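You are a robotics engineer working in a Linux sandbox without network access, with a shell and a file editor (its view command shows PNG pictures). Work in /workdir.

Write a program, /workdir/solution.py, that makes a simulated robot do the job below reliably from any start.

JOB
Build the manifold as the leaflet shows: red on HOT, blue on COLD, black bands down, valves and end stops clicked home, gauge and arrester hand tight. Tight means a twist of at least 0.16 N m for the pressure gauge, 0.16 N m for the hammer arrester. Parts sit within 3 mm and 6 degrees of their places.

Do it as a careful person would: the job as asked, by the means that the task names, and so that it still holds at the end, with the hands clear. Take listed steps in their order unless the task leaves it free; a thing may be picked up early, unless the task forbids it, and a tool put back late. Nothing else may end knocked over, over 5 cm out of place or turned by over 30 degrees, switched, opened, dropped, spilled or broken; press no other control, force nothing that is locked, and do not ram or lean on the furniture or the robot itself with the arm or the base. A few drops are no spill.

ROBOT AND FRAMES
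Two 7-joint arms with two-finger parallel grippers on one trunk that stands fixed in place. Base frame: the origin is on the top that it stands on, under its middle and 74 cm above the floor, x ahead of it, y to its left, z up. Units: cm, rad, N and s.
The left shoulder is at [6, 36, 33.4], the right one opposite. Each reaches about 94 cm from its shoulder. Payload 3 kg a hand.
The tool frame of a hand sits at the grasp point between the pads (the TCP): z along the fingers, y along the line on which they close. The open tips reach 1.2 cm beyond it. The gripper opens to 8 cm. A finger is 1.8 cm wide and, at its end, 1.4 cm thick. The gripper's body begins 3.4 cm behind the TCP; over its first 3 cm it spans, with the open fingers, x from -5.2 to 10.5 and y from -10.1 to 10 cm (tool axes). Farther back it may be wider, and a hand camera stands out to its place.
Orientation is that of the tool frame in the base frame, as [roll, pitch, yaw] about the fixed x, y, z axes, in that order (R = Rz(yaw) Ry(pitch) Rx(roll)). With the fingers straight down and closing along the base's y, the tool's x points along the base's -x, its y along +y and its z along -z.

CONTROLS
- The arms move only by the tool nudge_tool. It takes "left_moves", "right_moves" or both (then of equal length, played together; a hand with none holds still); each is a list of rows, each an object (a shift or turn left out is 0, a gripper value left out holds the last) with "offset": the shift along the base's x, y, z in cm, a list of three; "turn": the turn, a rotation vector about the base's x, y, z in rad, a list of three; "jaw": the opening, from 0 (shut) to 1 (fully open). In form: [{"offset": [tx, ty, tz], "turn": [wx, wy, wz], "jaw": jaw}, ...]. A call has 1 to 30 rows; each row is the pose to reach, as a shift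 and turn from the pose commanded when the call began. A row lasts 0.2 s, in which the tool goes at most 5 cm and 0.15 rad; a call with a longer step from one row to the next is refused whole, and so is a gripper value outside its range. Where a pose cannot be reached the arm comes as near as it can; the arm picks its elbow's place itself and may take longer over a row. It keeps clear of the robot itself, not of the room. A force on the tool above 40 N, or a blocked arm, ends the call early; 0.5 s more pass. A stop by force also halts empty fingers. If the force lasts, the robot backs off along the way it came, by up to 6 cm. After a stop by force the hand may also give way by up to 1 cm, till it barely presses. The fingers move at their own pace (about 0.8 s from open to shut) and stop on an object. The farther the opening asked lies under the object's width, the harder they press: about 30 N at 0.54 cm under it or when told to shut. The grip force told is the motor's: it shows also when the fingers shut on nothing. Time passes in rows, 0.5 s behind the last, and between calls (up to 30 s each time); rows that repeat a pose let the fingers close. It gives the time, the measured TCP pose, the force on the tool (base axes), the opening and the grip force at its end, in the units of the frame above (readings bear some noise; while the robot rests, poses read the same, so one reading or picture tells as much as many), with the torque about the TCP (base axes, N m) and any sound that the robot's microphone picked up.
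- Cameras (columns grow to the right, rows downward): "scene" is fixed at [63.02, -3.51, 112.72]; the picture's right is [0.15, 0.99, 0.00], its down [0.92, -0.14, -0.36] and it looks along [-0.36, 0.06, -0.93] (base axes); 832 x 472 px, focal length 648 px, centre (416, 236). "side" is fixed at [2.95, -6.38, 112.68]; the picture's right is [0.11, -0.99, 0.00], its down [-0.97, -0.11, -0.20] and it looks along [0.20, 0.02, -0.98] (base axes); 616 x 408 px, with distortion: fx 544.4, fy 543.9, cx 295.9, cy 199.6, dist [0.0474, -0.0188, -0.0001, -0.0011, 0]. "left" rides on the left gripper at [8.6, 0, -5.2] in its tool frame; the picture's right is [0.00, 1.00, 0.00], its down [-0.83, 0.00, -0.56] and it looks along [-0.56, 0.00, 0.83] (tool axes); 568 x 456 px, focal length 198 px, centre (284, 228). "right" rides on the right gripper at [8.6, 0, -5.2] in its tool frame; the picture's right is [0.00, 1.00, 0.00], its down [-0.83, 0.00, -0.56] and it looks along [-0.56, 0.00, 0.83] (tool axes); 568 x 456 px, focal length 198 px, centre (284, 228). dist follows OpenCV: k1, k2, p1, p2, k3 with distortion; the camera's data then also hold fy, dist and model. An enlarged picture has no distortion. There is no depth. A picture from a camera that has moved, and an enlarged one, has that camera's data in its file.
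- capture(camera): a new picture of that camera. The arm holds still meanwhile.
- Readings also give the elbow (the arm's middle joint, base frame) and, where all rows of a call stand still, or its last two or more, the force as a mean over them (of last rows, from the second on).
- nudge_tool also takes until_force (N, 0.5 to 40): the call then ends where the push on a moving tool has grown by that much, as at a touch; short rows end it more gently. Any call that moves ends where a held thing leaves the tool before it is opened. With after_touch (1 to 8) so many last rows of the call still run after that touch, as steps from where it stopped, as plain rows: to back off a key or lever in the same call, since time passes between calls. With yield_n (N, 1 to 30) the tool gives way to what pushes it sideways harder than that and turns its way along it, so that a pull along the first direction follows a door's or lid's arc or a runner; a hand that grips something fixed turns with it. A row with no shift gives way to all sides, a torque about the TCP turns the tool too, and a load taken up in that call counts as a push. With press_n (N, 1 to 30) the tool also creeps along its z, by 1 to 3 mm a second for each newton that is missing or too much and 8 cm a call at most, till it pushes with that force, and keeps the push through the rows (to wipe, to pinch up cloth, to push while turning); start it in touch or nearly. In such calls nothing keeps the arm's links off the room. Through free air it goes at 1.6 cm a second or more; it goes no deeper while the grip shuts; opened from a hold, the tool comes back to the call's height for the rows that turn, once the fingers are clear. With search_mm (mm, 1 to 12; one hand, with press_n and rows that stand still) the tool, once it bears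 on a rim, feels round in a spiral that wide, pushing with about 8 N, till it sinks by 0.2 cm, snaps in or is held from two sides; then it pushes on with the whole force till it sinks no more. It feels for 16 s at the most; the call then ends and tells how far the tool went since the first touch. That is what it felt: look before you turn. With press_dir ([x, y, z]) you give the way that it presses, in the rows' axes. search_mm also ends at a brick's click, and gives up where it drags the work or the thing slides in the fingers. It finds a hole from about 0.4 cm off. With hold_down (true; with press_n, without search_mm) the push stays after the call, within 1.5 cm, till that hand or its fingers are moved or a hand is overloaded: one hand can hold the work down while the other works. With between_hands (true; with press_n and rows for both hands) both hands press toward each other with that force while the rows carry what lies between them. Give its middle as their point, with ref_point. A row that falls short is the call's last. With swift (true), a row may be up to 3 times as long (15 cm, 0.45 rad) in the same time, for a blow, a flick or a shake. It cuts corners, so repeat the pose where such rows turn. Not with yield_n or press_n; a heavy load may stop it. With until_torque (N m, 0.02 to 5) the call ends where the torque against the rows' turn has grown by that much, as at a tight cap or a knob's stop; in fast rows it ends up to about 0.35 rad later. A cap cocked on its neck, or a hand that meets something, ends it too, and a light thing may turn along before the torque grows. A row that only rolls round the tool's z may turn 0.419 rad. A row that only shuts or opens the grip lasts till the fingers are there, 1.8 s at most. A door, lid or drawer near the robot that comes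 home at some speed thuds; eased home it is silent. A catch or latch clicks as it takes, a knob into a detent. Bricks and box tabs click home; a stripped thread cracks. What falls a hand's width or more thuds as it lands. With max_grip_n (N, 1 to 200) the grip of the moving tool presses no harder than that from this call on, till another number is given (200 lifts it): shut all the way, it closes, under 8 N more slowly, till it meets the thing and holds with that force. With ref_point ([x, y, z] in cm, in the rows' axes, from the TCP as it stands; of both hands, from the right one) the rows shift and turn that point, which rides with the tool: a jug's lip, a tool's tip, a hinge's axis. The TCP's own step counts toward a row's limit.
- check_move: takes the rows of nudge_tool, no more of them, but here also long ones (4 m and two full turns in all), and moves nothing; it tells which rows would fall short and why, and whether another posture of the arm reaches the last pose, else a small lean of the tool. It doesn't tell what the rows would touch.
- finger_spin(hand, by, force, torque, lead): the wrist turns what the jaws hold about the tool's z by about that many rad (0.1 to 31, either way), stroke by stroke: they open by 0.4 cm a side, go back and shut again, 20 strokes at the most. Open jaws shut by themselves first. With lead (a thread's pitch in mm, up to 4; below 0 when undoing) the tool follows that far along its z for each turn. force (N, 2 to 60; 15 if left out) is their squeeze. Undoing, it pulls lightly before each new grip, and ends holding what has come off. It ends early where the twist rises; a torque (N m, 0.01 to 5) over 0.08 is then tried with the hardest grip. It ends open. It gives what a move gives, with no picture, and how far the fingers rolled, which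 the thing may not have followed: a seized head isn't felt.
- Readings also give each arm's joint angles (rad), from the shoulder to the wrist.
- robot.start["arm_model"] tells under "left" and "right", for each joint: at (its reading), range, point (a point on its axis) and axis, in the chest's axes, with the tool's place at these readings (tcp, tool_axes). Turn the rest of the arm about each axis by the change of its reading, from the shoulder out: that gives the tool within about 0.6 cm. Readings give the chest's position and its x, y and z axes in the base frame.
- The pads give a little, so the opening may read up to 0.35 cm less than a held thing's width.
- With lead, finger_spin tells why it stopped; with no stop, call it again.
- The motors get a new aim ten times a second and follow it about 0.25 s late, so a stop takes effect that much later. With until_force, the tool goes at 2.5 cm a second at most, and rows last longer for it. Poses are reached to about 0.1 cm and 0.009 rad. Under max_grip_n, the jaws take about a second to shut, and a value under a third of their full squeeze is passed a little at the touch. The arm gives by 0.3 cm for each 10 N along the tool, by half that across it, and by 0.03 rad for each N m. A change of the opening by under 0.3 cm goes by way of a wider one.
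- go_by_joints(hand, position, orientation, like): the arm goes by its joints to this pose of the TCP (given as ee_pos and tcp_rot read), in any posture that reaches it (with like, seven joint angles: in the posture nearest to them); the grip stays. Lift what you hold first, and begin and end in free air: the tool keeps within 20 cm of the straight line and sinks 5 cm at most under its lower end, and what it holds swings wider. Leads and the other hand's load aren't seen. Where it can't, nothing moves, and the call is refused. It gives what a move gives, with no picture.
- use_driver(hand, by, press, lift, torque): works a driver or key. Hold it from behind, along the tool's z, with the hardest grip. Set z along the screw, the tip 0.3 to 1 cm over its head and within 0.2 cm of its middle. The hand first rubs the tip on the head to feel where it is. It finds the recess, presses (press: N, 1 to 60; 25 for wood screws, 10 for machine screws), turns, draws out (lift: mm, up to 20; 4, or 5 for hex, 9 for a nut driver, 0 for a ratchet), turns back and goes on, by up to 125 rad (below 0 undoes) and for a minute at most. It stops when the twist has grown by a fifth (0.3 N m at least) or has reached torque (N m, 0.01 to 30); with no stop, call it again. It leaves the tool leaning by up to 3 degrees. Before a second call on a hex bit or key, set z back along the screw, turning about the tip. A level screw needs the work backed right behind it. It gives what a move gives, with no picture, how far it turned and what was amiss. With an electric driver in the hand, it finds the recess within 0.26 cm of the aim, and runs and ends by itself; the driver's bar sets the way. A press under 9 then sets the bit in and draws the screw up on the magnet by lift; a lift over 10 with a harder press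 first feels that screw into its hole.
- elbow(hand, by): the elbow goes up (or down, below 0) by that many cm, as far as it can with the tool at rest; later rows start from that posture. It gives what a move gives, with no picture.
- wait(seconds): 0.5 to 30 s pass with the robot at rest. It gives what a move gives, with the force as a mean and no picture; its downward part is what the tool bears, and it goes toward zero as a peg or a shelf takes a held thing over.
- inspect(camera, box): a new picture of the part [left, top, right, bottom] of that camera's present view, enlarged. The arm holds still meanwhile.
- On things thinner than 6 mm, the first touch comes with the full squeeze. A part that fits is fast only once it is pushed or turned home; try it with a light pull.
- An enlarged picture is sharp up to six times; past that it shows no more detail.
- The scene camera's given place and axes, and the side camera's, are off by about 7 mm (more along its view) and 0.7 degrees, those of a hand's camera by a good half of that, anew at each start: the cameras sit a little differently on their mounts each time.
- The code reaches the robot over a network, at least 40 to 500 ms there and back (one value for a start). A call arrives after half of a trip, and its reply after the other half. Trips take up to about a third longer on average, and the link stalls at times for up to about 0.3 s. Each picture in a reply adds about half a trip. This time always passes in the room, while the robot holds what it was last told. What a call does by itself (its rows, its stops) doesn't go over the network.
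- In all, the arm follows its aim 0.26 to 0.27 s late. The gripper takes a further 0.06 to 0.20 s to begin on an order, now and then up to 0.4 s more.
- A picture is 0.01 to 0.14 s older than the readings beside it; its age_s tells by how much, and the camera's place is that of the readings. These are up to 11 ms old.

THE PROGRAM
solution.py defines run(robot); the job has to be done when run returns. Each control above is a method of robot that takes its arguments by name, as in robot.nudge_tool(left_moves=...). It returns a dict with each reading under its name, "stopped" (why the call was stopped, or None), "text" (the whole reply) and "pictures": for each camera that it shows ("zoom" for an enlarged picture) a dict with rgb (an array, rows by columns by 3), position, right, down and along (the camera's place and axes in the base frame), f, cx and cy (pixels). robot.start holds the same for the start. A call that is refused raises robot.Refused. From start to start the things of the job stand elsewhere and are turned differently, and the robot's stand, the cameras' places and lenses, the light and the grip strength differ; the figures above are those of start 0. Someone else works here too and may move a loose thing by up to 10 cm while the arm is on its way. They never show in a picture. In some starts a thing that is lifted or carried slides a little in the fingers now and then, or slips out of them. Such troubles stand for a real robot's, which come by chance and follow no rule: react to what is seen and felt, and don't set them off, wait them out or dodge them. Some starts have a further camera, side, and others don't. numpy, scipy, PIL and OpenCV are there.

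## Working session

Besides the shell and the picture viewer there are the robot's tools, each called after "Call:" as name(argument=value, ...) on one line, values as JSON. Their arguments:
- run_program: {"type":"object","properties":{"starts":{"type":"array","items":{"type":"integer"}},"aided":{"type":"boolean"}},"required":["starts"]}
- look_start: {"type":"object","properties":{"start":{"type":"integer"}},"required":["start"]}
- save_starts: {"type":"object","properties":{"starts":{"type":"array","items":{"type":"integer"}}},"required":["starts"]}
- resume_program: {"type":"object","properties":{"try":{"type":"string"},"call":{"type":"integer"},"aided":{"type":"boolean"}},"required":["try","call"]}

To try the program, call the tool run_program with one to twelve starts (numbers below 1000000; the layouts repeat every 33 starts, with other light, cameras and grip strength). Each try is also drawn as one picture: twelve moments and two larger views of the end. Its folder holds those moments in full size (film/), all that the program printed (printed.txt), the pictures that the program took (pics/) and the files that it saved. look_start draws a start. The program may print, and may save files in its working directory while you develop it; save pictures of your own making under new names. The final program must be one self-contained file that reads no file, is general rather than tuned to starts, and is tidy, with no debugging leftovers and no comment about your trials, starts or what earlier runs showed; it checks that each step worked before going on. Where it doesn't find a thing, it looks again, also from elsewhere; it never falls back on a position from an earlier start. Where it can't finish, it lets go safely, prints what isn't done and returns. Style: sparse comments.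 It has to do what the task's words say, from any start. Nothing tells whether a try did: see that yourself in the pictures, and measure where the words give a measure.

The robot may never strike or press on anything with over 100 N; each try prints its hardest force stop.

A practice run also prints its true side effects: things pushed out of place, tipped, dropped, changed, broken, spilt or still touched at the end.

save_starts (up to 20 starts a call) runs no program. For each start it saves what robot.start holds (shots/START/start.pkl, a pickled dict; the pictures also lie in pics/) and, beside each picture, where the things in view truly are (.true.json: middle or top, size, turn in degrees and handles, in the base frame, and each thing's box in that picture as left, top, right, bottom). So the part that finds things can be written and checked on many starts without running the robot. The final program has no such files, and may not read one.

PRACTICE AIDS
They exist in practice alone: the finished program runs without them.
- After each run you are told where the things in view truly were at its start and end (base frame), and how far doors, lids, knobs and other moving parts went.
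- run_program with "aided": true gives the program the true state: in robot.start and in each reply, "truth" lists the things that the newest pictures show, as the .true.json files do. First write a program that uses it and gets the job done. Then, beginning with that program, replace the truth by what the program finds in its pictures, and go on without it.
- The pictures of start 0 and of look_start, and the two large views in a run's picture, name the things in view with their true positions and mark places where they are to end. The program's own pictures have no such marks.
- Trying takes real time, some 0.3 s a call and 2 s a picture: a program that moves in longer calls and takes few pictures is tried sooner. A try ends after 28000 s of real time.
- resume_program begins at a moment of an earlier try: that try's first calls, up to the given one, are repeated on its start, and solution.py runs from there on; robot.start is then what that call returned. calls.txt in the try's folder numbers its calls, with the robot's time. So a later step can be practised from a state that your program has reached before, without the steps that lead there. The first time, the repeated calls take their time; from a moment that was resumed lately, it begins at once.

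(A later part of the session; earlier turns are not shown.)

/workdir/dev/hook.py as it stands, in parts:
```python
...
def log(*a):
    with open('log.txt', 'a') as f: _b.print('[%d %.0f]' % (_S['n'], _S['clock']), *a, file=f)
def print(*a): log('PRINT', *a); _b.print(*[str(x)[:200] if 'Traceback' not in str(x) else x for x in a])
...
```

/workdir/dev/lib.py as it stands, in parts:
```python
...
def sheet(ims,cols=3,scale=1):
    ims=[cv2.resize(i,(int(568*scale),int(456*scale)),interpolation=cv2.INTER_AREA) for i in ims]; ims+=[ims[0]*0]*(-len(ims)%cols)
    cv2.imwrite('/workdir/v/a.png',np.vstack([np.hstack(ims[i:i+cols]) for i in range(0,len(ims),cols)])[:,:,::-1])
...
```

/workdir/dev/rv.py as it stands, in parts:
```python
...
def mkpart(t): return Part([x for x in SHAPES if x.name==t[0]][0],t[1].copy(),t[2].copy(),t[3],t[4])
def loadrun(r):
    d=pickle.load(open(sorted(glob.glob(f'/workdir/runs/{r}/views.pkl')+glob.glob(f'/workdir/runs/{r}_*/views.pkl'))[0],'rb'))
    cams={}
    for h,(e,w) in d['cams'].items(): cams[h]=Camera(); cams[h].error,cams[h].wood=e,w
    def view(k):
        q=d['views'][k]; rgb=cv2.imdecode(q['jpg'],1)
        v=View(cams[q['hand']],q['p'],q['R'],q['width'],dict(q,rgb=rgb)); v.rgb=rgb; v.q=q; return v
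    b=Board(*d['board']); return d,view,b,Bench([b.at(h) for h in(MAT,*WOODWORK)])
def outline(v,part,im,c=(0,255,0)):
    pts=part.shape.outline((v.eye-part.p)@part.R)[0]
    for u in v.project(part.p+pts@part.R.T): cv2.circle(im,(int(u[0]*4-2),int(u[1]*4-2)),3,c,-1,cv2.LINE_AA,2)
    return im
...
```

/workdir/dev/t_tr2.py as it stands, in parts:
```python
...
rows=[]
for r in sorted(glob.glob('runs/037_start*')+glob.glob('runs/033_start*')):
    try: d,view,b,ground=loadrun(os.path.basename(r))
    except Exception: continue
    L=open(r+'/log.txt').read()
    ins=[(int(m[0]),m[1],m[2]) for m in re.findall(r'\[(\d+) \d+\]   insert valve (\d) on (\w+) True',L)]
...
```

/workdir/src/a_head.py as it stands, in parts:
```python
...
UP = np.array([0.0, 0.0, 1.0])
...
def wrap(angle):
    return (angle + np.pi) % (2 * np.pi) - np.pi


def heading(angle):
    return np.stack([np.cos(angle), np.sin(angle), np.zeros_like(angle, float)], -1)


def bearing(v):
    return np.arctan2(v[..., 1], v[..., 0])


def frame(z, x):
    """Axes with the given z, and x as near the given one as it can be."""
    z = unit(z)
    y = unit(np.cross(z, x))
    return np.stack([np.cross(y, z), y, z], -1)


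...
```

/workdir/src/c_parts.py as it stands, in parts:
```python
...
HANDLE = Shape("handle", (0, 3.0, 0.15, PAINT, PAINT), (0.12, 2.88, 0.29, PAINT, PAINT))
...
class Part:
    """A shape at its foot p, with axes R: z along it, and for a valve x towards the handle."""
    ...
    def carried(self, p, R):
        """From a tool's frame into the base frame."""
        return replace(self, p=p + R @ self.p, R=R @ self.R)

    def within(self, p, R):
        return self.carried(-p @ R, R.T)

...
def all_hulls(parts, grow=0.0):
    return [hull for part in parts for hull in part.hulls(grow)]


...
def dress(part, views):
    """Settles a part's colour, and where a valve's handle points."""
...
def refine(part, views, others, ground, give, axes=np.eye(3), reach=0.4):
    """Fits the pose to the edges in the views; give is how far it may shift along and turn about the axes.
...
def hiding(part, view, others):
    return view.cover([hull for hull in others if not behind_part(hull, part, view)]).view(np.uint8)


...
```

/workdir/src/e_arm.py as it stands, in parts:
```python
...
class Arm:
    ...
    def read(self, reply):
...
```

```bash
cd /workdir; sed -n 260,410p src/c_*.py; cat dev/t_hold2.py | head -30
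```

```text
    def parts(self, seeds, shapes):
        pool = []
        for seed in seeds:
            chosen = self.best_views(seed)
            if len(chosen) < min(2, len(self.views)):
                continue
            around = seed + box([-0.6] * 3, [0.6] * 3)
            seen = np.mean([self.views[k].colours(around).mean(0) for k, _, _ in chosen], 0)
            clues = {GAUGE: seen[BLACK] + seen[WHITE] - 0.4, ARRESTER: seen[COPPER], VALVE: seen[BRASS], RISER: seen[RED] + seen[BLUE],
                     STOP: seen[BRASS]}
            pool += [self.try_shape(shape, seed, chosen) for shape in SHAPES if shape in shapes and clues[shape] > 0.13]
        found = []
        while pool:
            merits = [self.merit(part) for part in pool]
            best = pool[int(np.argmax(merits))]
            pool = [part for part, merit in zip(pool, merits) if merit > 0 and part is not best]
            if max(merits) <= 0:
                break
            best = settle(best, [self.views[k] for k, _, _ in self.best_views(best.middle)], all_hulls(found), self.ground)
            if best.match > 0.45:
                self.explain(best)
                found.append(best)
                pool = [part for part in pool if np.linalg.norm(part.middle - best.middle) > 1.6]
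        return found


def all_hulls(parts, grow=0.0):
    return [hull for part in parts for hull in part.hulls(grow)]


def settle(guess, views, others, ground):
    """Fits a resting part to the views, with its colour, its right end up and its handle."""
    def fitted(*poses):
        return [refine(pose, views, others, ground, (1, 1, 1, *[0.015 if pose.standing else 0.2] * 3)) for pose in poses]

    def sunk(fit):
        return max(-fit.gaps(ground)[1] - fit.shape.sunk - 0.25, 0)

    fits = fitted(guess, guess.reversed()) if guess.shape is RISER or not guess.upright else fitted(guess)
    if guess.shape is STOP and (not guess.upright or sunk(fits[0]) or fits[0].match < 0.6):
        resting = np.r_[guess.middle[:2], ground.height(ground.bare, guess.middle) + STOP.radius]
        rivals = [(guess.middle, UP)] + [(resting, axis) for axis in (UP, *heading(np.arange(8) * np.pi / 4))]
        fits += fitted(*(Part(STOP, middle - axis * STOP.length / 2, frame(axis, [0.8, 0.6, 0.013])) for middle, axis in rivals))
    agreement, contrast = likeness(fits, views, others)
    return dress(fits[np.argmax([fit.match + 0.05 * fit.upright - sunk(fit) for fit in fits] + agreement + 0.5 * contrast)], views)


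def dress(part, views):
    """Settles a part's colour, and where a valve's handle points."""
    if part.shape is VALVE:
        rolls = part.R @ turn(np.outer(np.arange(0, 2 * np.pi, 0.01), UP))
        points = part.p + HANDLE_POINTS @ rolls.transpose(0, 2, 1)
    elif part.shape is RISER:
        rolls, points = [part.R], part.at(np.linspace(3, 7.5, 20)[None, :, None])
    else:
        return part
    seen = sum(view.trust(part.middle) * view.colours(points)[..., RED:BLUE + 1] for view in views)
    seen = ndi.gaussian_filter1d(seen.mean(1), 8, axis=0, mode="wrap")
    roll, colour = np.unravel_index(seen.argmax(), seen.shape)
    return replace(part, R=rolls[roll], colour=RED + int(colour))


def true_handle(part, views, others, ground):
    """A valve turned a little, to where the edges of its handle show."""
    if part.shape is not VALVE:
        return part
    guess = Part(HANDLE, np.array([2.2, -1.5, 3.1]), frame([0, 1, 0], UP)).carried(part.p, part.R)
    handle = refine(guess, views, others, ground, (0.15, 0.3, 0.03, 0.01, 0.01, 0.15), part.R, 0.3).within(part.p, part.R)
    angle = 0.7 * bearing(handle.middle) + 0.3 * (bearing(handle.R[:, 2]) - np.pi / 2)
    return replace(part, R=part.R @ turn(UP * angle)) if handle.match > 0.55 else part


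def edge_offsets(part, view, reach, hidden, ground):
    """For points on the part's outline: the direction across it, and how far off the picture shows that edge."""
    points, across, before, behind = part.shape.outline((view.eye - part.p) @ part.R)
    points, across = part.p + points @ part.R.T, across @ part.R.T
    sight = points[:, None] + unit(view.eye - points)[:, None] * np.arange(0, 4, 0.4)[:, None]
    under = ground.height(ground.bare, sight)
    bare = ((under < 2) | (sight[..., 2] > under + 0.2)).all(1)
    pixel = np.linalg.norm(view.eye - part.middle) / view.f
    step, span = 0.5 * pixel, int(max(4, 0.2 / pixel))
    offsets = step * np.arange(-int(reach / step) - span - 2, int(reach / step) + span + 3)
    uv = view.project(points[:, None] + across[:, None] * offsets[:, None])
    clear = bare & view.shows(uv).all(1) & (sample(hidden, uv).max(1) == 0)
    pixels = sample(view.rgb, uv)
    says = np.cumsum(np.einsum("nsk,nk->ns", view.materials(pixels), WORTH[behind] - WORTH[before]), 1)
    change = (says[:, 2 * span:] - 2 * says[:, span:-span] + says[:, :-2 * span]) / span
    slope = np.linalg.norm(np.diff(ndi.gaussian_filter1d(np.sqrt(pixels + 12), 1.5, axis=1), axis=1), axis=-1)[:, span:1 - span]
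    middles = offsets[span:-span] + step / 2
    peak = (slope * ramp(change, 0.2, 1.5) * (1.5 - np.abs(middles) / (reach + pixel))).argmax(1)
    rows, near = np.arange(len(peak)), np.abs(np.arange(len(middles)) - peak[:, None]) <= 3
    weight = np.maximum(slope - 0.5 * slope[rows, peak, None], 1e-9) * near
    found = weight @ middles / weight.sum(1)
    return points[clear], across[clear], found[clear], (ramp(change[rows, peak], 0.3, 1.0) / (0.02 + 0.4 * pixel))[clear]


def refine(part, views, others, ground, give, axes=np.eye(3), reach=0.4):
    """Fits the pose to the edges in the views; give is how far it may shift along and turn about the axes.
    Returns the fitted part, whose match is the share of its outline that was found."""
    guess, fit = part, replace(part)
    views = [view for view in views if view.sees(part.middle)]
    hidden = [hiding(part, view, others) for view in views]
    prior = np.kron(np.eye(2), axes.T) / np.array(give)[:, None]
    fit.match = 0.0
    for wide in np.geomspace(reach, 0.1, 5) if views else ():
        points, across, found, sure = map(np.concatenate, zip(*(edge_offsets(fit, v, wide, h, ground) for v, h in zip(views, hidden))))
        if (sure > 0).sum() < 12:
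            return replace(guess, match=0.0)
        rows = np.c_[across, np.cross(points - fit.middle, across)]
        drift, step = np.r_[fit.middle - guess.middle, rotvec(fit.R @ guess.R.T)], np.zeros(6)
        for scale in (0.7 * wide, 0.4 * wide, 0.25 * wide, 0.25 * wide):
            weight = 0.1 * sure ** 2 / (1 + ((rows @ step - found) / scale) ** 2)
            step = np.linalg.solve(rows.T * weight @ rows + prior.T @ prior, rows.T @ (weight * found) - prior.T @ prior @ drift)
        middle, fit.R = fit.middle + step[:3], turn(step[3:]) @ fit.R
        fit.p = middle - fit.R[:, 2] * fit.shape.length / 2
        fit.match = np.mean((sure > 0) & (np.abs(rows @ step - found) < 0.1))
    return fit


def likeness(poses, views, others):
    """For rival poses of one thing: how well the colours in the views agree with each, and how plainly its white
    collet or black band stands out from the rest."""
    first, seen, colours, weights = poses[0], [], [], []
    reach = np.hypot(first.shape.length / 2, first.shape.radius) + max(np.linalg.norm(pose.middle - first.middle) for pose in poses)
    grid = plane((-reach, -reach), (reach, reach), first.shape.radius / 14, 0).reshape(-1, 3)
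    for view in views:
        points = first.middle + grid @ frame(view.eye - first.middle, [0.8, 0.6, 0.013]).T
        uv = view.project(points)
        clear = view.shows(uv) & (sample(hiding(first, view, others), uv) == 0)
        seen.append(view.materials(sample(view.rgb, uv)[clear]))
        colours.append([pose.shape.cast((view.eye - pose.p) @ pose.R, (points[clear] - view.eye) @ pose.R)[1] for pose in poses])
        weights.append(np.full(clear.sum(), min(view.f / np.linalg.norm(view.eye - first.middle), 20) ** 2))
    shares = (np.hstack(colours)[..., None] == np.arange(WOOD)) * np.concatenate(weights)[:, None]
    sums, areas = shares.transpose(0, 2, 1) @ np.concatenate(seen), shares.sum(1)
    whole = areas.sum(1).max() + 1e-9
    mark = BLACK if first.shape is RISER else WHITE
    marked = sums[..., mark] / (areas + 0.01 * whole)
    return (sums * WORTH[:WOOD]).sum((1, 2)) / whole, marked[:, mark] - np.delete(marked, mark, 1).max(1)


def hiding(part, view, others):
    return view.cover([hull for hull in others if not behind_part(hull, part, view)]).view(np.uint8)


def behind_part(hull, part, view):
    return np.linalg.norm(hull - view.eye, axis=1).min() > np.linalg.norm(part.middle - view.eye) + part.shape.length / 3


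exec(open('/workdir/dev/rv.py').read())
def measure(part, view, R, give=(0.08,0.03,0.3,0.005,0.05,0.005)):
    axes = frame(R @ (R[2] * [1, 0, 1]), np.cross(R[:,1], UP))
    fits = [refine(part.shifted(-axes[:, 2] * down), [view], [], ground, give, axes, 0.4) for down in (0, 0.6, 1.2, 1.8)]
    L,C = likeness(fits, [view], [])
    sc=[f.match + l + .3*c - 0.1*np.linalg.norm(f.p-part.p) for f,l,c in zip(fits,L,C)]
    k=int(np.argmax(sc)); return fits[k],L[k],C[k],axes,sc
rows={}
for r in sys.argv[1:]:
    d,view,b,ground=loadrun(r)
    for k,q in enumerate(d['views']):
        if r=='029_start4' and k>116: break
        for n in q['notes']:
            if n[0]=='hold':
                old,prior=mkpart(n[1]),mkpart(n[2])
                f,L,C,axes,sc=measure(prior,view(k),q['R'])
                dm=(f.middle-prior.middle)@axes
                rows.setdefault(f.shape.name,[]).append((r,k,dm[0],dm[2],np.degrees(rotvec(f.R@prior.R.T)@axes[:,1]),f.match,L,C,old.match,upright_lean(prior.R[:,2]@q['R']),sc))
for n,r in rows.items():
    a=np.array([x[2:-1] for x in r]); print(n,len(r),'median',np.median(a,0).round(2),'mad',(1.48*np.median(abs(a-np.median(a,0)),0)).round(2),'q05',np.quantile(a[:,3:6],.05,axis=0).round(2))
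    for x,y in zip(r,a):
        if abs(y[0])>.15 or abs(y[1])>.4 or abs(y[2])>3 or y[3]<.7 or y[4]<.4: print('    %s v%d x%.2f z%.2f rot %.1f m%.2f L%.2f c%.2f oldm%.2f lean%.2f'%(x[0][4:],*x[1:-1]),np.round(x[-1],2))
```

```bash
cd /workdir; cat > dev/t_yaw.py <<'EOF'
exec(open('/workdir/dev/rv.py').read())
import re
out=[]
for r in sorted(glob.glob('runs/037_start*')+glob.glob('runs/033_start*')):
    name=os.path.basename(r)
    try: d,view,b,ground=loadrun(name); L=open(r+'/log.txt').read()
    except Exception: continue
    seen={}
    for m in re.finditer(r'inspect v(\d+) (valve.*?) (True|False) d (\S+) r (\S+) m(\S+) \| T (\S+) y(\S+) t(\d+)',L):
        k=int(m[1]); j=seen[k]=seen.get(k,-1)+1
        notes=[mkpart(n[1]) for n in d['views'][k]['notes'] if n[0]=='seat' and n[1][0]=='valve']
        if j>=len(notes): continue
        part=notes[j]; vs=[view(i) for i in (k-2,k-1,k)]
        truth=np.radians(float(m[8])+90)+np.pi
        others=all_hulls([p for p in notes if p is not part],.1)
        e=lambda R: np.degrees(wrap(bearing(R[:,0])-truth))
        ds=dress(part,vs)
        res=[]
        for start in (ds,replace(part,R=frame(part.R[:,2],heading(b.yaw+np.pi)))):
            guess = Part(HANDLE, np.array([2.2, -1.5, 3.1]), frame([0, 1, 0], UP)).carried(start.p, start.R)
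            h = refine(guess, vs, others, ground, (0.15, 0.3, 0.03, 0.01, 0.01, 0.15), start.R, 0.3).within(start.p, start.R)
            res+=[e(start.R)+np.degrees(bearing(h.middle)),e(start.R)+np.degrees(bearing(h.R[:,2])-np.pi/2),h.match]
        out.append([e(part.R),e(ds.R),*res])
        if abs(out[-1][0])>2.5 or abs(res[3])>2.5: print(name,k,m[2],np.round(out[-1],2))
out=np.array(out); print(np.median(out,0),np.std(out,0),np.quantile(out,[.02,.98],axis=0),sep='\n')
EOF
timeout 500 python3 dev/t_yaw.py
```

```text
033_start1 63 valve 2 on COLD [ 5.17  4.99  2.93  8.5   0.34 -1.31  0.68  0.54]
033_start5 63 valve 2 on COLD [ 8.47  8.47  1.49  8.22  0.52 -0.6   3.08  0.54]
033_start7 124 valve 3 on COLD [4.64 0.45 0.57 0.76 0.7  0.51 0.58 0.71]
037_start10 61 valve 3 on HOT [-2.89 -3.07 -0.69  0.67  0.43 -0.58  1.02  0.44]
037_start17 63 valve 3 on COLD [3.18 0.71 0.95 2.91 0.66 1.52 3.4  0.62]
037_start21 63 valve 2 on COLD [ 5.01  5.01 -0.1   2.76  0.54 -0.49  1.95  0.54]
[ 0.186 -0.048  0.019  0.674  0.627 -0.116  0.682  0.628]
[1.228 1.28  0.819 1.892 0.091 0.817 1.855 0.089]
[[-1.025 -1.961 -1.421 -2.812  0.432 -1.665 -3.083  0.455]
 [ 4.526  3.642  1.587  4.793  0.795  1.377  4.074  0.797]]
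```

```bash
cd /workdir; grep -B9 "insert valve 3 on HOT" runs/033_start12/log.txt | cut -c1-200;  grep -B9 "insert valve 1 on HOT" runs/033_start6/log.txt | cut -c1-200; grep -A8 "v53 valve 3" runs/033_start12/log.txt | cut -c1-200;  grep -A9 "v48 valve 1" runs/033_start6/log.txt | cut -c1-200; grep -A9 "v63 valve 2" runs/033_start5/log.txt | cut -c1-200; grep -h -B3 "hold v" runs/037_start*/log.txt | grep -A3 "held .val" | grep "hold v" | awk '{split($8,a,","); if (a[1]*a[1]+a[3]*a[3]>6) print}'
```

```text
[301 708]   hold v46 True d -0.06,0.01,0.06 -0.03,-0.42,-0.00 m0.80 y0.44 l-0.00
[323 739]   insert valve 2 on HOT True -0.01,-0.00,0.08
[326 742] GRASP left rval(25.33,34.00,0.90 m0.67) y-0.35 l0.60 cost 3.8 open 3.7
[335 757]   held rval(-3.12,0.00,4.76 ax 0.56,-0.00,-0.83 m0.85) w 2.34
[341 766]   joints left 0.43,0.80,0.85,1.58,-0.94,1.60,-0.45 42.20,-13.62,17.60 y-1.98 l0.59 roll -0.19
[343 766]   hold v50 True d 0.04,0.01,-0.02 0.02,0.56,0.02 m0.92 y-1.98 l0.59
[348 774]   touch 42.32,-13.50,9.74 F -0.66,0.61,1.19
[349 776]   SEARCH 42.31,-13.46,9.72 -0.70,0.99,1.98
[350 780]   stopped: stopped in row 11 (left hand): it sank and bears again, or is held from two sides; the commanded pose is now the measured one
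[365 799]   insert valve 3 on HOT True -0.08,-0.10,0.07
[218 675] inspect v33 gauge on COLD True d 0.01,0.02,-0.01 r -0.20,0.29,-0.00 m0.95
[218 675] inspect v33 arrester on HOT True d 0.03,0.01,-0.01 r -0.56,0.03,0.00 m0.80
[220 678] GRASP left rval(31.52,25.01,0.90 m0.71) y-1.40 l0.45 cost 1.6 open 3.7
[230 695]   held rval(-2.42,0.00,5.08 ax 0.43,0.00,-0.90 m0.93) w 2.33
[236 703]   track 0.04,-0.04,0.00 0.0002
[237 703]   hold v37 True d -0.04,0.01,0.03 -0.00,-0.57,-0.00 m0.93 y-1.39 l0.45
[243 713]   touch 37.26,5.82,9.67 F -0.42,0.78,-0.10
[244 714]   SEARCH 37.26,5.82,9.67 -1.35,2.17,1.22
[245 718]   stopped: stopped in row 11 (left hand): it sank and bears again, or is held from two sides; the commanded pose is now the measured one
[259 738]   insert valve 1 on HOT True -0.01,-0.02,0.02
[381 820] inspect v53 valve 3 on HOT True d -0.05,-0.05,-0.05 r 1.38,-1.51,-9.21 m0.81 | T -0.15,0.02,0.03 y-98 t2
[382 820] GRASP left rval(42.28,-13.50,7.63 ax -0.03,-0.02,1.00 m0.81) y-1.82 l0.03 cost 2.3 open 3.7
[385 829]   joints left -0.04,0.68,1.15,1.90,-0.76,1.07,-0.39 41.85,-13.85,21.21 y-1.82 l0.03 roll -0.07
[391 837]   held rval(0.03,-0.00,5.59 ax -0.00,0.00,-1.00 m0.91) w 2.35
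[392 839]   press_home True 0.41,0.35,-0.45 -0.01,-0.01,-0.03
[397 848]   joints left -2.16,0.94,2.24,2.19,-0.69,1.64,0.29 45.03,49.99,44.44 y-0.00 l0.01 roll 0.44
[397 848]   unwind left -2.16,0.94,2.24,2.19,-0.69,1.64,0.29
[398 853]    -> -0.38,-0.45,0.03,2.24,0.01,1.36,-0.35
[411 871] inspect v58 valve 1 on HOT True d 0.03,-0.01,-0.02 r 0.22,1.18,3.02 m0.82 | T 0.03,-0.01,0.03 y-86 t1
[360 885] inspect v48 valve 1 on HOT True d 0.02,-0.01,-0.03 r -0.01,0.22,-4.85 m0.81 | T 0.02,0.07,0.02 y-95 t0
[360 885] inspect v48 valve 2 on HOT True d -0.03,-0.00,-0.01 r -0.02,1.20,-0.15 m0.74 | T -0.04,-0.03,0.02 y-89 t0
[360 885] inspect v48 valve 3 on HOT True d 0.05,-0.01,0.10 r 1.01,1.06,1.99 m0.77 | T -0.00,-0.03,0.12 y-88 t1
[361 885] GRASP left rval(37.18,5.83,7.65 m0.81) y-0.87 l0.00 cost 0.1 open 3.7
[369 899]   held rval(0.00,-0.00,5.58 ax 0.00,-0.00,-1.00 m0.77) w 2.29
[371 902]   press_home True 1.78,1.14,0.19 0.04,0.04,-0.03
[387 925] inspect v53 valve 1 on HOT True d 0.02,-0.01,-0.01 r 0.66,0.69,0.44 m0.80 | T 0.01,-0.02,0.03 y-90 t0
[387 925] inspect v53 valve 2 on HOT True d 0.00,-0.01,0.04 r 0.14,0.27,0.43 m0.84 | T -0.05,-0.02,0.03 y-89 t0
[387 925] inspect v53 valve 3 on HOT True d 0.04,-0.03,0.13 r 0.83,1.35,0.86 m0.87 | T -0.02,-0.02,0.13 y-88 t1
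[389 929] GRASP left bval(31.50,32.04,0.90 m0.73) y-0.09 l0.45 cost 1.8 open 3.7
[486 928] inspect v63 valve 2 on COLD True d 0.02,0.00,-0.08 r 0.36,0.57,7.70 m0.79 | T -0.01,-0.00,0.03 y-90 t0
[486 928] inspect v63 valve 3 on COLD True d 0.01,-0.02,-0.01 r 0.28,0.34,0.82 m0.82 | T -0.00,-0.00,0.03 y-89 t1
[487 928] GRASP left bval(27.60,-1.37,7.60 m0.79) y-1.70 l0.00 cost 0.2 open 3.7
[497 945]   held bval(-0.01,0.00,5.59 ax 0.01,0.00,-1.00 m0.92) w 2.31
[498 946]   press_home True 0.50,0.22,0.18 0.00,0.05,-0.06
[515 966] inspect v68 valve 1 on COLD True d -0.00,0.01,0.05 r 0.17,-0.38,0.22 m0.84 | T -0.04,-0.01,0.13 y-91 t0
[515 966] inspect v68 valve 2 on COLD True d -0.01,-0.00,-0.06 r -0.13,-0.21,-0.46 m0.77 | T -0.01,-0.01,0.03 y-90 t0
[515 966] inspect v68 valve 3 on COLD True d 0.02,-0.02,-0.01 r 0.35,0.61,-0.13 m0.78 | T 0.02,-0.01,0.03 y-89 t1
[520 978] GRASP right rris(37.50,-20.48,0.90 m0.90) y1.22 l0.00 cost 0.8 open 2.5
[528 991]   held rris(0.00,-0.00,5.96 ax -0.00,-0.00,-1.00 m0.97) w 1.19
[404 883]   hold v50 True d -1.17,-0.00,1.27 3.76,0.38,-4.05 m0.64 y-0.63 l0.76
[410 961]   hold v52 True d -0.06,0.01,-0.04 1.17,-1.16,-2.42 m0.97 y-1.21 l0.45
[557 1168]   hold v70 True d 0.01,0.01,0.07 -1.25,0.19,2.50 m0.77 y-0.84 l0.45
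[339 887]   hold v45 True d -0.04,0.00,0.12 1.55,0.38,-2.34 m0.82 y-0.64 l0.58
[407 995]   hold v53 True d -0.33,0.00,0.19 3.43,-2.21,-3.72 m0.70 y-0.67 l0.72
[345 815]   hold v47 True d -0.22,0.01,0.43 1.44,0.99,-2.19 m0.69 y-0.58 l0.59
```

```bash
cd /workdir; grep -n "v126" runs/037_start10/log.txt | head -1; awk 'NR>=196 && NR<=248' runs/037_start10/log.txt | grep -v joints | cut -c1-170 | head -34; python3 dev/rv.py 037_start10 4 0.8 124 125 126 127 128 129 130 131
```

```text
193:[1126 1921] inspect v126 end stop 1 on HOT True d 0.07,-0.10,-0.05 r 0.42,-0.39,0.00 m0.88
[1126 1921] inspect v126 end stop 1 on COLD True d 0.16,-0.01,0.28 r 0.41,-0.19,-0.00 m0.92 | T 0.14,0.02,0.10 y103 t0
[1126 1921] inspect v126 end stop 2 on COLD False d 0.14,0.15,0.83 r 0.48,0.50,-0.00 m0.75 | T -0.03,-0.08,0.00 y99 t0
[1126 1921] inspect v126 end stop 3 on COLD True d 0.11,0.06,-0.05 r -0.42,-0.31,-0.00 m0.86 | T 0.11,0.02,0.10 y78 t0
[1127 1921] GRASP right end(27.75,-1.26,18.68 m0.75) y1.83 l-0.01 cost 0.0 open 3.5
[1131 1928]   confirm v127 0.26,-0.45,-0.00 m0.47
[1135 1935] PRINT end stop 2 on COLD: the end stop is not where it was
[1151 1955] inspect v131 end stop 2 on COLD False d -0.01,-0.05,-0.13 r 0.51,-1.13,0.00 m0.87 | T -0.03,-0.08,0.00 y99 t0
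[1152 1955] GRASP right end(27.64,-1.46,17.72 m0.87) y1.83 l-0.00 cost 0.0 open 3.5
[1156 1962] PRINT end stop 2 on COLD: the end stop is not where it was
[1170 1976] inspect v135 end stop 2 on COLD False d 0.08,-0.06,-0.20 r 0.41,-1.23,-0.00 m0.94 | T -0.03,-0.08,0.00 y99 t0
[1171 1976] GRASP right end(27.73,-1.48,17.65 m0.94) y1.83 l-0.00 cost 0.0 open 3.5
[1175 1982] PRINT end stop 2 on COLD: the end stop is not where it was
[1190 1998] inspect v139 end stop 2 on COLD False d -0.04,-0.04,-0.10 r 0.50,-0.12,0.00 m0.93 | T -0.03,-0.08,0.00 y99 t0
[1191 1998] GRASP right end(27.59,-1.45,17.75 m0.93) y1.83 l-0.01 cost 0.0 open 3.5
[1195 2005] PRINT end stop 2 on COLD: the end stop is not where it was
[1211 2024] inspect v143 end stop 2 on COLD False d -0.01,-0.03,-0.12 r 0.31,0.63,-0.00 m0.97 | T -0.03,-0.08,0.00 y99 t0
[1212 2024] GRASP right end(27.60,-1.45,17.73 m0.97) y1.83 l-0.01 cost 0.0 open 3.5
[1216 2031] PRINT end stop 2 on COLD: the end stop is not where it was
[1231 2047] inspect v147 end stop 2 on COLD False d -0.02,-0.04,-0.11 r 0.28,-0.76,0.00 m0.88 | T -0.03,-0.08,0.00 y99 t0
[1232 2047] GRASP right end(27.63,-1.46,17.74 m0.88) y1.83 l-0.00 cost 0.0 open 3.5
[1236 2054] PRINT end stop 2 on COLD: the end stop is not where it was
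[1252 2078] inspect v151 end stop 2 on COLD False d -0.01,-0.08,-0.11 r -0.75,-0.42,-0.00 m0.87 | T -0.03,-0.08,0.00 y99 t0
[1253 2078] GRASP right end(27.63,-1.52,17.74 m0.87) y1.83 l0.01 cost 0.0 open 3.5
[1257 2085] PRINT end stop 2 on COLD: the end stop is not where it was
[1271 2099] inspect v155 end stop 2 on COLD False d -0.04,-0.07,-0.05 r -0.47,-0.18,-0.00 m0.86 | T -0.03,-0.08,0.00 y99 t0
[1272 2099] GRASP right end(27.59,-1.50,17.80 m0.86) y1.83 l0.01 cost 0.0 open 3.5
[1276 2105] PRINT end stop 2 on COLD: the end stop is not where it was
[1291 2122] inspect v159 end stop 2 on COLD False d -0.01,-0.06,-0.05 r -0.19,-0.64,0.00 m0.83 | T -0.03,-0.08,0.00 y99 t0
[1292 2122] GRASP right end(27.63,-1.49,17.80 m0.83) y1.83 l0.01 cost 0.0 open 3.5
[1295 2126] PRINT end stop 2 on COLD: the end stop is not where it was
[1307 2136] inspect v163 end stop 2 on COLD False d -0.21,0.09,-0.27 r 1.06,1.28,-0.00 m0.99 | T -0.03,-0.08,0.00 y99 t0
[1308 2136] GRASP right end(27.39,-1.31,17.58 m0.99) y1.83 l-0.02 cost 0.0 open 3.5
```

View /workdir/v/a.png

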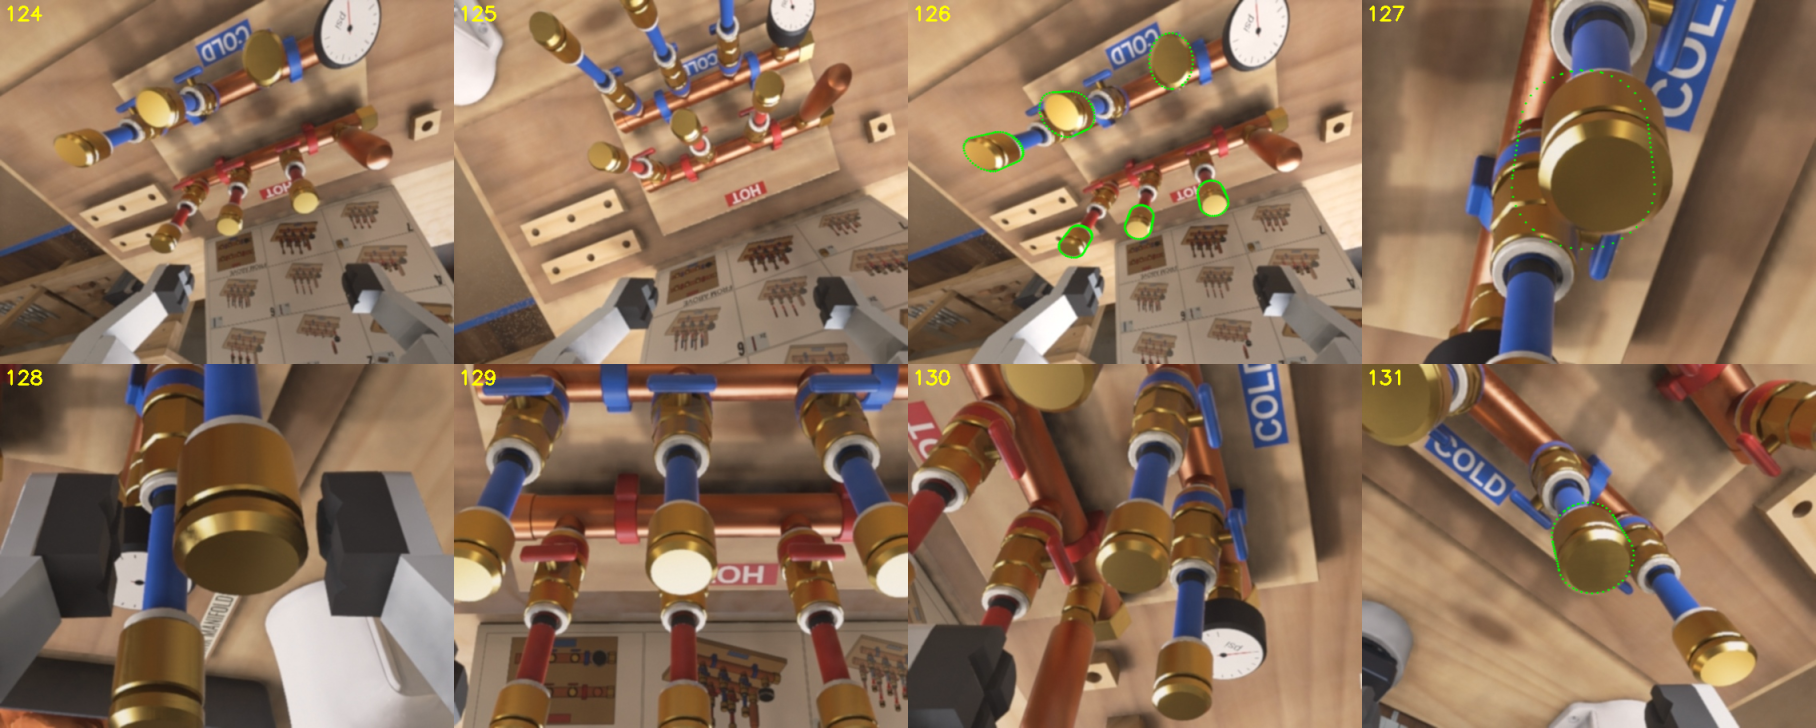

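```bash
cd /workdir; cat > /tmp/b.py <<'EOF'
exec(open('/workdir/dev/rv.py').read())
d,view,b,ground=loadrun('037_start10')
ims=[]
for k in (131,135,139):
    part=mkpart([n for n in d['views'][k]['notes'] if n[0]=='seat'][0][1])
    print([ (i,d['views'][i]['n'],[n[0] for n in d['views'][i]['notes']]) for i in range(k,k+4)])
    v=view(k+1)
    allp=[mkpart(n[1]) for q in d['views'][:127] for n in q['notes'] if n[0]=='seat']
    oth=[p for p in allp if np.linalg.norm(p.middle-part.middle)>1.5]
    for others in ([],all_hulls(oth,.1)):
        f=refine(part,[v],others,ground,(0.5, 0.5, 0.03, 0.015, 0.015, 0.015),reach=.5); print(k,f.match,f.p-part.p)
    im=outline(v,part,v.rgb.copy()); im[hiding(part,v,others)>0]//=2; ims.append(im)
sheet(ims,3,1)
EOF
python3 /tmp/b.py
```

```text
[(131, 1151, ['seat']), (132, 1156, []), (133, 1163, []), (134, 1166, [])]
131 0.8266666666666667 [-0.047  0.122 -0.003]
131 0.0 [0. 0. 0.]
[(135, 1170, ['seat']), (136, 1175, []), (137, 1181, []), (138, 1185, [])]
135 0.8701298701298701 [-0.158  0.152 -0.004]
135 0.0 [0. 0. 0.]
[(139, 1190, ['seat']), (140, 1195, []), (141, 1202, []), (142, 1206, [])]
139 0.7733333333333333 [-0.015  0.09  -0.003]
139 0.0 [0. 0. 0.]
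```

View /workdir/v/a.png

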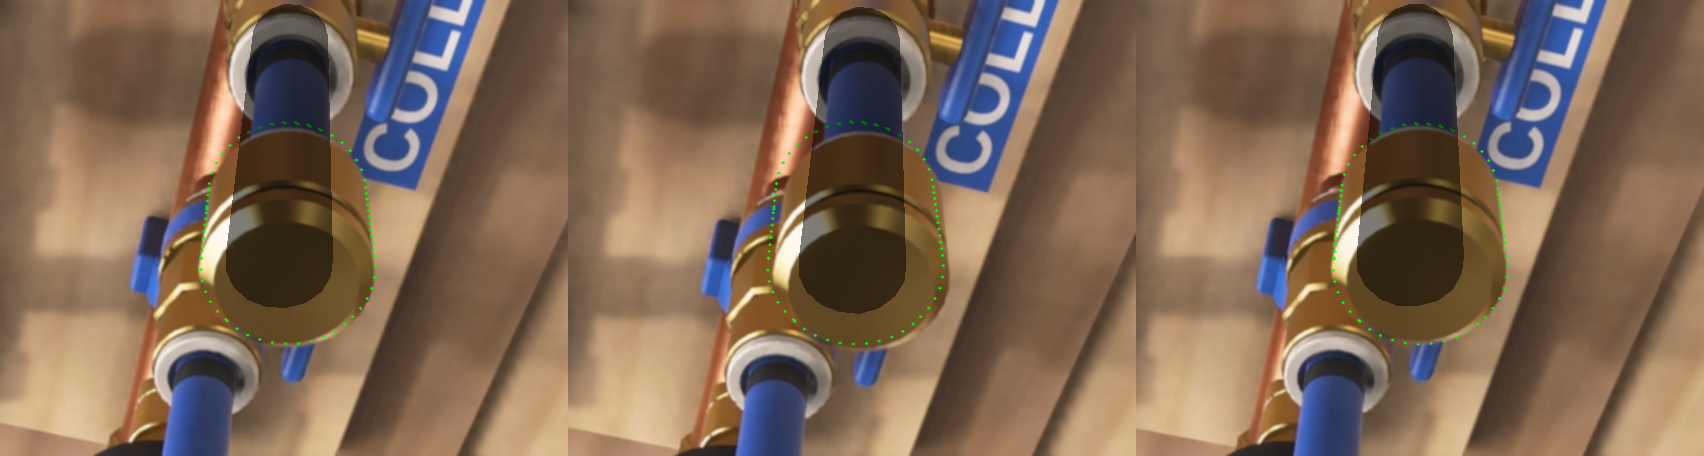

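```bash
cd /workdir; grep -n "fell short" runs/037_start17/log.txt | head -1; grep -B22 -m1 "fell short" runs/037_start17/log.txt | cut -c1-290; tail -8 runs/037_start17/log.txt | cut -c1-250; echo; tail -22 runs/037_start21/log.txt | cut -c1-260
```

```text
162:[1080 1836] PRINT end stop 2 on COLD: the right arm fell short
[1049 1799]   insert end stop 1 on COLD True -0.08,0.02,0.05
[1052 1802] GRASP right end(12.40,-21.05,0.00 m0.79) y0.70 l0.60 cost 4.3 open 3.5
[1061 1821]   held end(-1.02,-0.00,1.47 ax 0.57,0.00,-0.82 m1.00) w 2.2
[1063 1824]   cannot follow right 31.08,2.51,27.00 y0.84 l0.61 roll -0.94 ['row 1, 2 (row 1: joint 1 at its end (1 is at the shoulder); short by 15.2 cm and 0.0 rad; another posture of t'] 2.00,0.07,-0.91,3.03,0.44,0.68,-0.04
[1064 1824]   cannot follow right 31.36,2.23,27.00 y0.75 l0.61 roll -1.01 ['row 1, 2 (row 1: joint 1 at its end (1 is at the shoulder); short by 15.2 cm and 0.0 rad; another posture of t'] 2.00,0.07,-0.91,3.03,0.44,0.68,-0.04
[1065 1824]   cannot follow right 32.25,-2.58,27.00 y-0.38 l0.61 roll -1.91 ['row 1, 2 (row 1: joint 1 at its end (1 is at the shoulder); short by 15.2 cm and 0.0 rad; another posture of t'] 2.00,0.07,-0.91,3.03,0.44,0.68,-0.04
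[1066 1824]   cannot follow right 31.89,-3.29,27.00 y-0.56 l0.61 roll -2.04 ['row 1, 2 (row 1: joint 1 at its end (1 is at the shoulder); short by 15.2 cm and 0.0 rad; another posture of t'] 2.00,0.07,-0.91,3.03,0.44,0.68,-0.04
[1067 1824]   cannot follow right 32.58,-1.03,27.00 y-0.04 l0.61 roll -1.65 ['row 1, 2 (row 1: joint 1 at its end (1 is at the shoulder); short by 15.2 cm and 0.0 rad; another posture of t'] 2.00,0.07,-0.91,3.03,0.44,0.68,-0.04
[1068 1824]   cannot follow right 32.05,1.26,27.00 y0.49 l0.61 roll -1.23 ['row 1, 2 (row 1: joint 1 at its end (1 is at the shoulder); short by 15.2 cm and 0.0 rad; another posture of t'] 2.00,0.07,-0.91,3.03,0.44,0.68,-0.04
[1069 1824]   cannot follow right 32.58,-0.64,27.00 y0.05 l0.61 roll -1.58 ['row 1, 2 (row 1: joint 1 at its end (1 is at the shoulder); short by 15.2 cm and 0.0 rad; another posture of t'] 2.00,0.07,-0.91,3.03,0.44,0.68,-0.04
[1070 1824]   cannot follow right 31.13,-4.20,27.00 y-0.82 l0.61 roll -2.24 ['row 1, 2 (row 1: joint 1 at its end (1 is at the shoulder); short by 15.2 cm and 0.0 rad; another posture of t'] 2.00,0.07,-0.91,3.03,0.44,0.68,-0.04
[1070 1824]   insert end stop 2 on COLD False -15.65,-20.03,-14.79
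[1070 1824] set_down
[1071 1824]   cannot follow right 31.77,-30.78,27.00 y0.79 l0.61 roll -0.30 ['row 1, 2 (row 1: joint 1 at its end (1 is at the shoulder); short by 11.2 cm and 0.0 rad; another posture of t'] 2.00,0.07,-0.91,3.03,0.44,0.68,-0.04
[1072 1824]   cannot follow right 30.94,-29.18,27.00 y-0.26 l0.61 roll -1.22 ['row 1, 2 (row 1: joint 1 at its end (1 is at the shoulder); short by 13.2 cm and 0.0 rad; another posture of t'] 2.00,0.07,-0.91,3.03,0.44,0.68,-0.04
[1073 1824]   cannot follow right 27.76,-24.79,27.00 y0.79 l0.61 roll -0.53 ['row 1, 2 (row 1: joint 1 at its end (1 is at the shoulder); short by 11.2 cm and 0.0 rad; another posture of t'] 2.00,0.07,-0.91,3.03,0.44,0.68,-0.04
[1074 1824]   cannot follow right 28.94,-28.83,27.00 y0.26 l0.61 roll -0.82 ['row 1, 2 (row 1: joint 1 at its end (1 is at the shoulder); short by 13.2 cm and 0.0 rad; another posture of t'] 2.00,0.07,-0.91,3.03,0.44,0.68,-0.04
[1075 1824]   cannot follow right 28.93,-27.18,27.00 y-0.26 l0.61 roll -1.29 ['row 1, 2 (row 1: joint 1 at its end (1 is at the shoulder); short by 13.2 cm and 0.0 rad; another posture of t'] 2.00,0.07,-0.91,3.03,0.44,0.68,-0.04
[1076 1824]   cannot follow right 26.94,-28.83,27.00 y0.26 l0.61 roll -0.84 ['row 1, 2, 3 (row 1: joint 1 at its end (1 is at the shoulder); short by 13.2 cm and 0.0 rad; another posture o'] 2.00,0.07,-0.91,3.03,0.44,0.68,-0.04
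[1077 1832]    right hand out of re row 1 (row 1: joint 1 at its end (1 is at the shoulder); short by 0.7 cm and 0.0 rad) 2.86,0.59,-1.53,2.97,0.96,1.13,-0.41 12.55,-20.25,7.20 y0.70 l0.60 roll -1.12
[1079 1835]    right hand out of re row 2 (row 2: the arm would meet the robot's body; short by 3.0 cm and 0.0 rad) 2.86,1.34,-1.64,2.78,1.07,1.88,-0.63 14.77,-15.90,14.09 y0.70 l0.60 roll -1.14
[1080 1836]    right hand out of re row 1 (row 1: the arm would meet the robot's body; short by 3.7 cm and 0.0 rad) 2.86,1.36,-1.63,2.78,1.08,1.89,-0.64 14.79,-16.01,13.88 y0.70 l0.60 roll -1.14
[1080 1836] PRINT end stop 2 on COLD: the right arm fell short
[1206 1910]    right hand out of re row 1 (row 1: the arm would meet the robot's body; short by 4.0 cm and 0.0 rad) 2.86,1.36,-1.69,2.76,1.03,1.93,-0.64 14.71,-15.45,15.75 y0.70 l0.61 roll -1.15
[1207 1911]    right hand out of re row 1 (row 1: the arm would meet the robot's body; short by 3.3 cm and 0.0 rad) 2.86,1.36,-1.69,2.76,1.03,1.93,-0.64 14.71,-15.45,15.75 y0.70 l0.61 roll -1.15
[1207 1911] PRINT the right arm fell short
[1215 1930]   joints right 1.91,0.64,-2.45,2.24,0.39,1.44,-0.70 44.96,-49.97,44.33 y-0.00 l0.00 roll -0.44
[1215 1930]   unwind right 1.91,0.64,-2.45,2.24,0.39,1.44,-0.70
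[1216 1935]    -> -0.36,-0.46,0.02,2.25,0.00,1.35,-0.35
[1216 1935] PRINT Not done: end stop 2 on COLD, end stop 3 on COLD
[1216 1935] end

[1046 1870] inspect v124 end stop 3 on COLD False None
[1083 1915]   unwind right -0.90,-0.52,0.45,2.24,0.22,1.38,-0.55
[1084 1917]    -> -0.37,-0.46,0.02,2.25,0.01,1.35,-0.36
[1103 1943] search 37.51,-6.48,0.00 60 views 125 12 [0, 0, 0, 0, 1] missing []
[1107 1952]   cannot follow right 23.36,-36.12,27.00 y0.52 l0.80 roll -0.39 ["row 4 (row 4: the arm would meet the robot's body; short by 2.9 cm and 0.0 rad; another posture of the arm rea"] -0.37,-0.46,0.02,2.25,0.01,1.35,-0.36
[1108 1952]   cannot follow right 23.01,-39.47,27.00 y-0.73 l0.80 roll -1.18 ["row 4 (row 4: the arm would meet the robot's body; short by 2.2 cm and 0.0 rad; another posture of the arm rea"] -0.37,-0.46,0.02,2.25,0.01,1.35,-0.36
[1110 1953]   cannot follow right 23.27,-34.90,27.00 y0.52 l0.88 roll -0.42 ["row 4 (row 4: the arm would meet the robot's body; short by 2.5 cm and 0.0 rad; another posture of the arm rea"] -0.37,-0.46,0.02,2.25,0.01,1.35,-0.36
[1111 1953]   cannot follow right 22.67,-40.65,27.00 y-0.73 l0.88 roll -1.15 ["row 4 (row 4: the arm would meet the robot's body; short by 2.0 cm and 0.0 rad; another posture of the arm rea"] -0.37,-0.46,0.02,2.25,0.01,1.35,-0.36
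[1113 1956]   cannot follow right 23.93,-37.56,27.00 y0.27 l0.88 roll -0.49 ["row 4 (row 4: the arm would meet the robot's body; short by 1.5 cm and 0.0 rad; another posture of the arm rea"] -0.37,-0.46,0.02,2.25,0.01,1.35,-0.36
[1114 1956]   cannot follow right 23.87,-38.19,27.00 y-0.48 l0.88 roll -1.08 ["row 4 (row 4: the arm would meet the robot's body; short by 0.9 cm and 0.0 rad; another posture of the arm rea"] -0.37,-0.46,0.02,2.25,0.01,1.35,-0.36
[1126 1970] inspect v139 end stop 3 on COLD False None
[1154 2008]   joints right 0.25,-0.78,0.82,2.84,0.66,1.00,0.16 23.51,-8.42,23.98 y0.35 l-0.00 roll -1.44
[1184 2044] search 37.51,-6.48,0.00 60 views 140 12 [0, 0, 0, 0, 1] missing []
[1188 2053]   cannot follow right 23.36,-36.07,27.00 y0.52 l0.80 roll -0.39 ["row 4 (row 4: the arm would meet the robot's body; short by 3.0 cm and 0.0 rad; another posture of the arm rea"] -0.31,-0.46,-0.02,2.25,-0.01,1.35,-0.33
[1189 2053]   cannot follow right 23.02,-39.42,27.00 y-0.73 l0.80 roll -1.18 ["row 4 (row 4: the arm would meet the robot's body; short by 2.2 cm and 0.0 rad; another posture of the arm rea"] -0.31,-0.46,-0.02,2.25,-0.01,1.35,-0.33
[1191 2055]   cannot follow right 23.27,-34.85,27.00 y0.52 l0.88 roll -0.42 ["row 4 (row 4: the arm would meet the robot's body; short by 2.5 cm and 0.0 rad; another posture of the arm rea"] -0.31,-0.46,-0.03,2.25,-0.01,1.35,-0.34
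[1192 2055]   cannot follow right 22.68,-40.60,27.00 y-0.73 l0.88 roll -1.15 ["row 4 (row 4: the arm would meet the robot's body; short by 2.0 cm and 0.0 rad; another posture of the arm rea"] -0.31,-0.46,-0.03,2.25,-0.01,1.35,-0.34
[1194 2057]   cannot follow right 23.94,-37.50,27.00 y0.27 l0.88 roll -0.49 ["row 4 (row 4: the arm would meet the robot's body; short by 1.5 cm and 0.0 rad; another posture of the arm rea"] -0.31,-0.46,-0.03,2.25,-0.01,1.35,-0.34
[1195 2057]   cannot follow right 23.87,-38.14,27.00 y-0.48 l0.88 roll -1.08 ["row 4 (row 4: the arm would meet the robot's body; short by 1.0 cm and 0.0 rad; another posture of the arm rea"] -0.31,-0.46,-0.03,2.25,-0.01,1.35,-0.34
[1195 2057] PRINT Stopped: no end stop is in sight and in reach
[1195 2057] PRINT Not done: end stop 3 on COLD
[1195 2057] end
```

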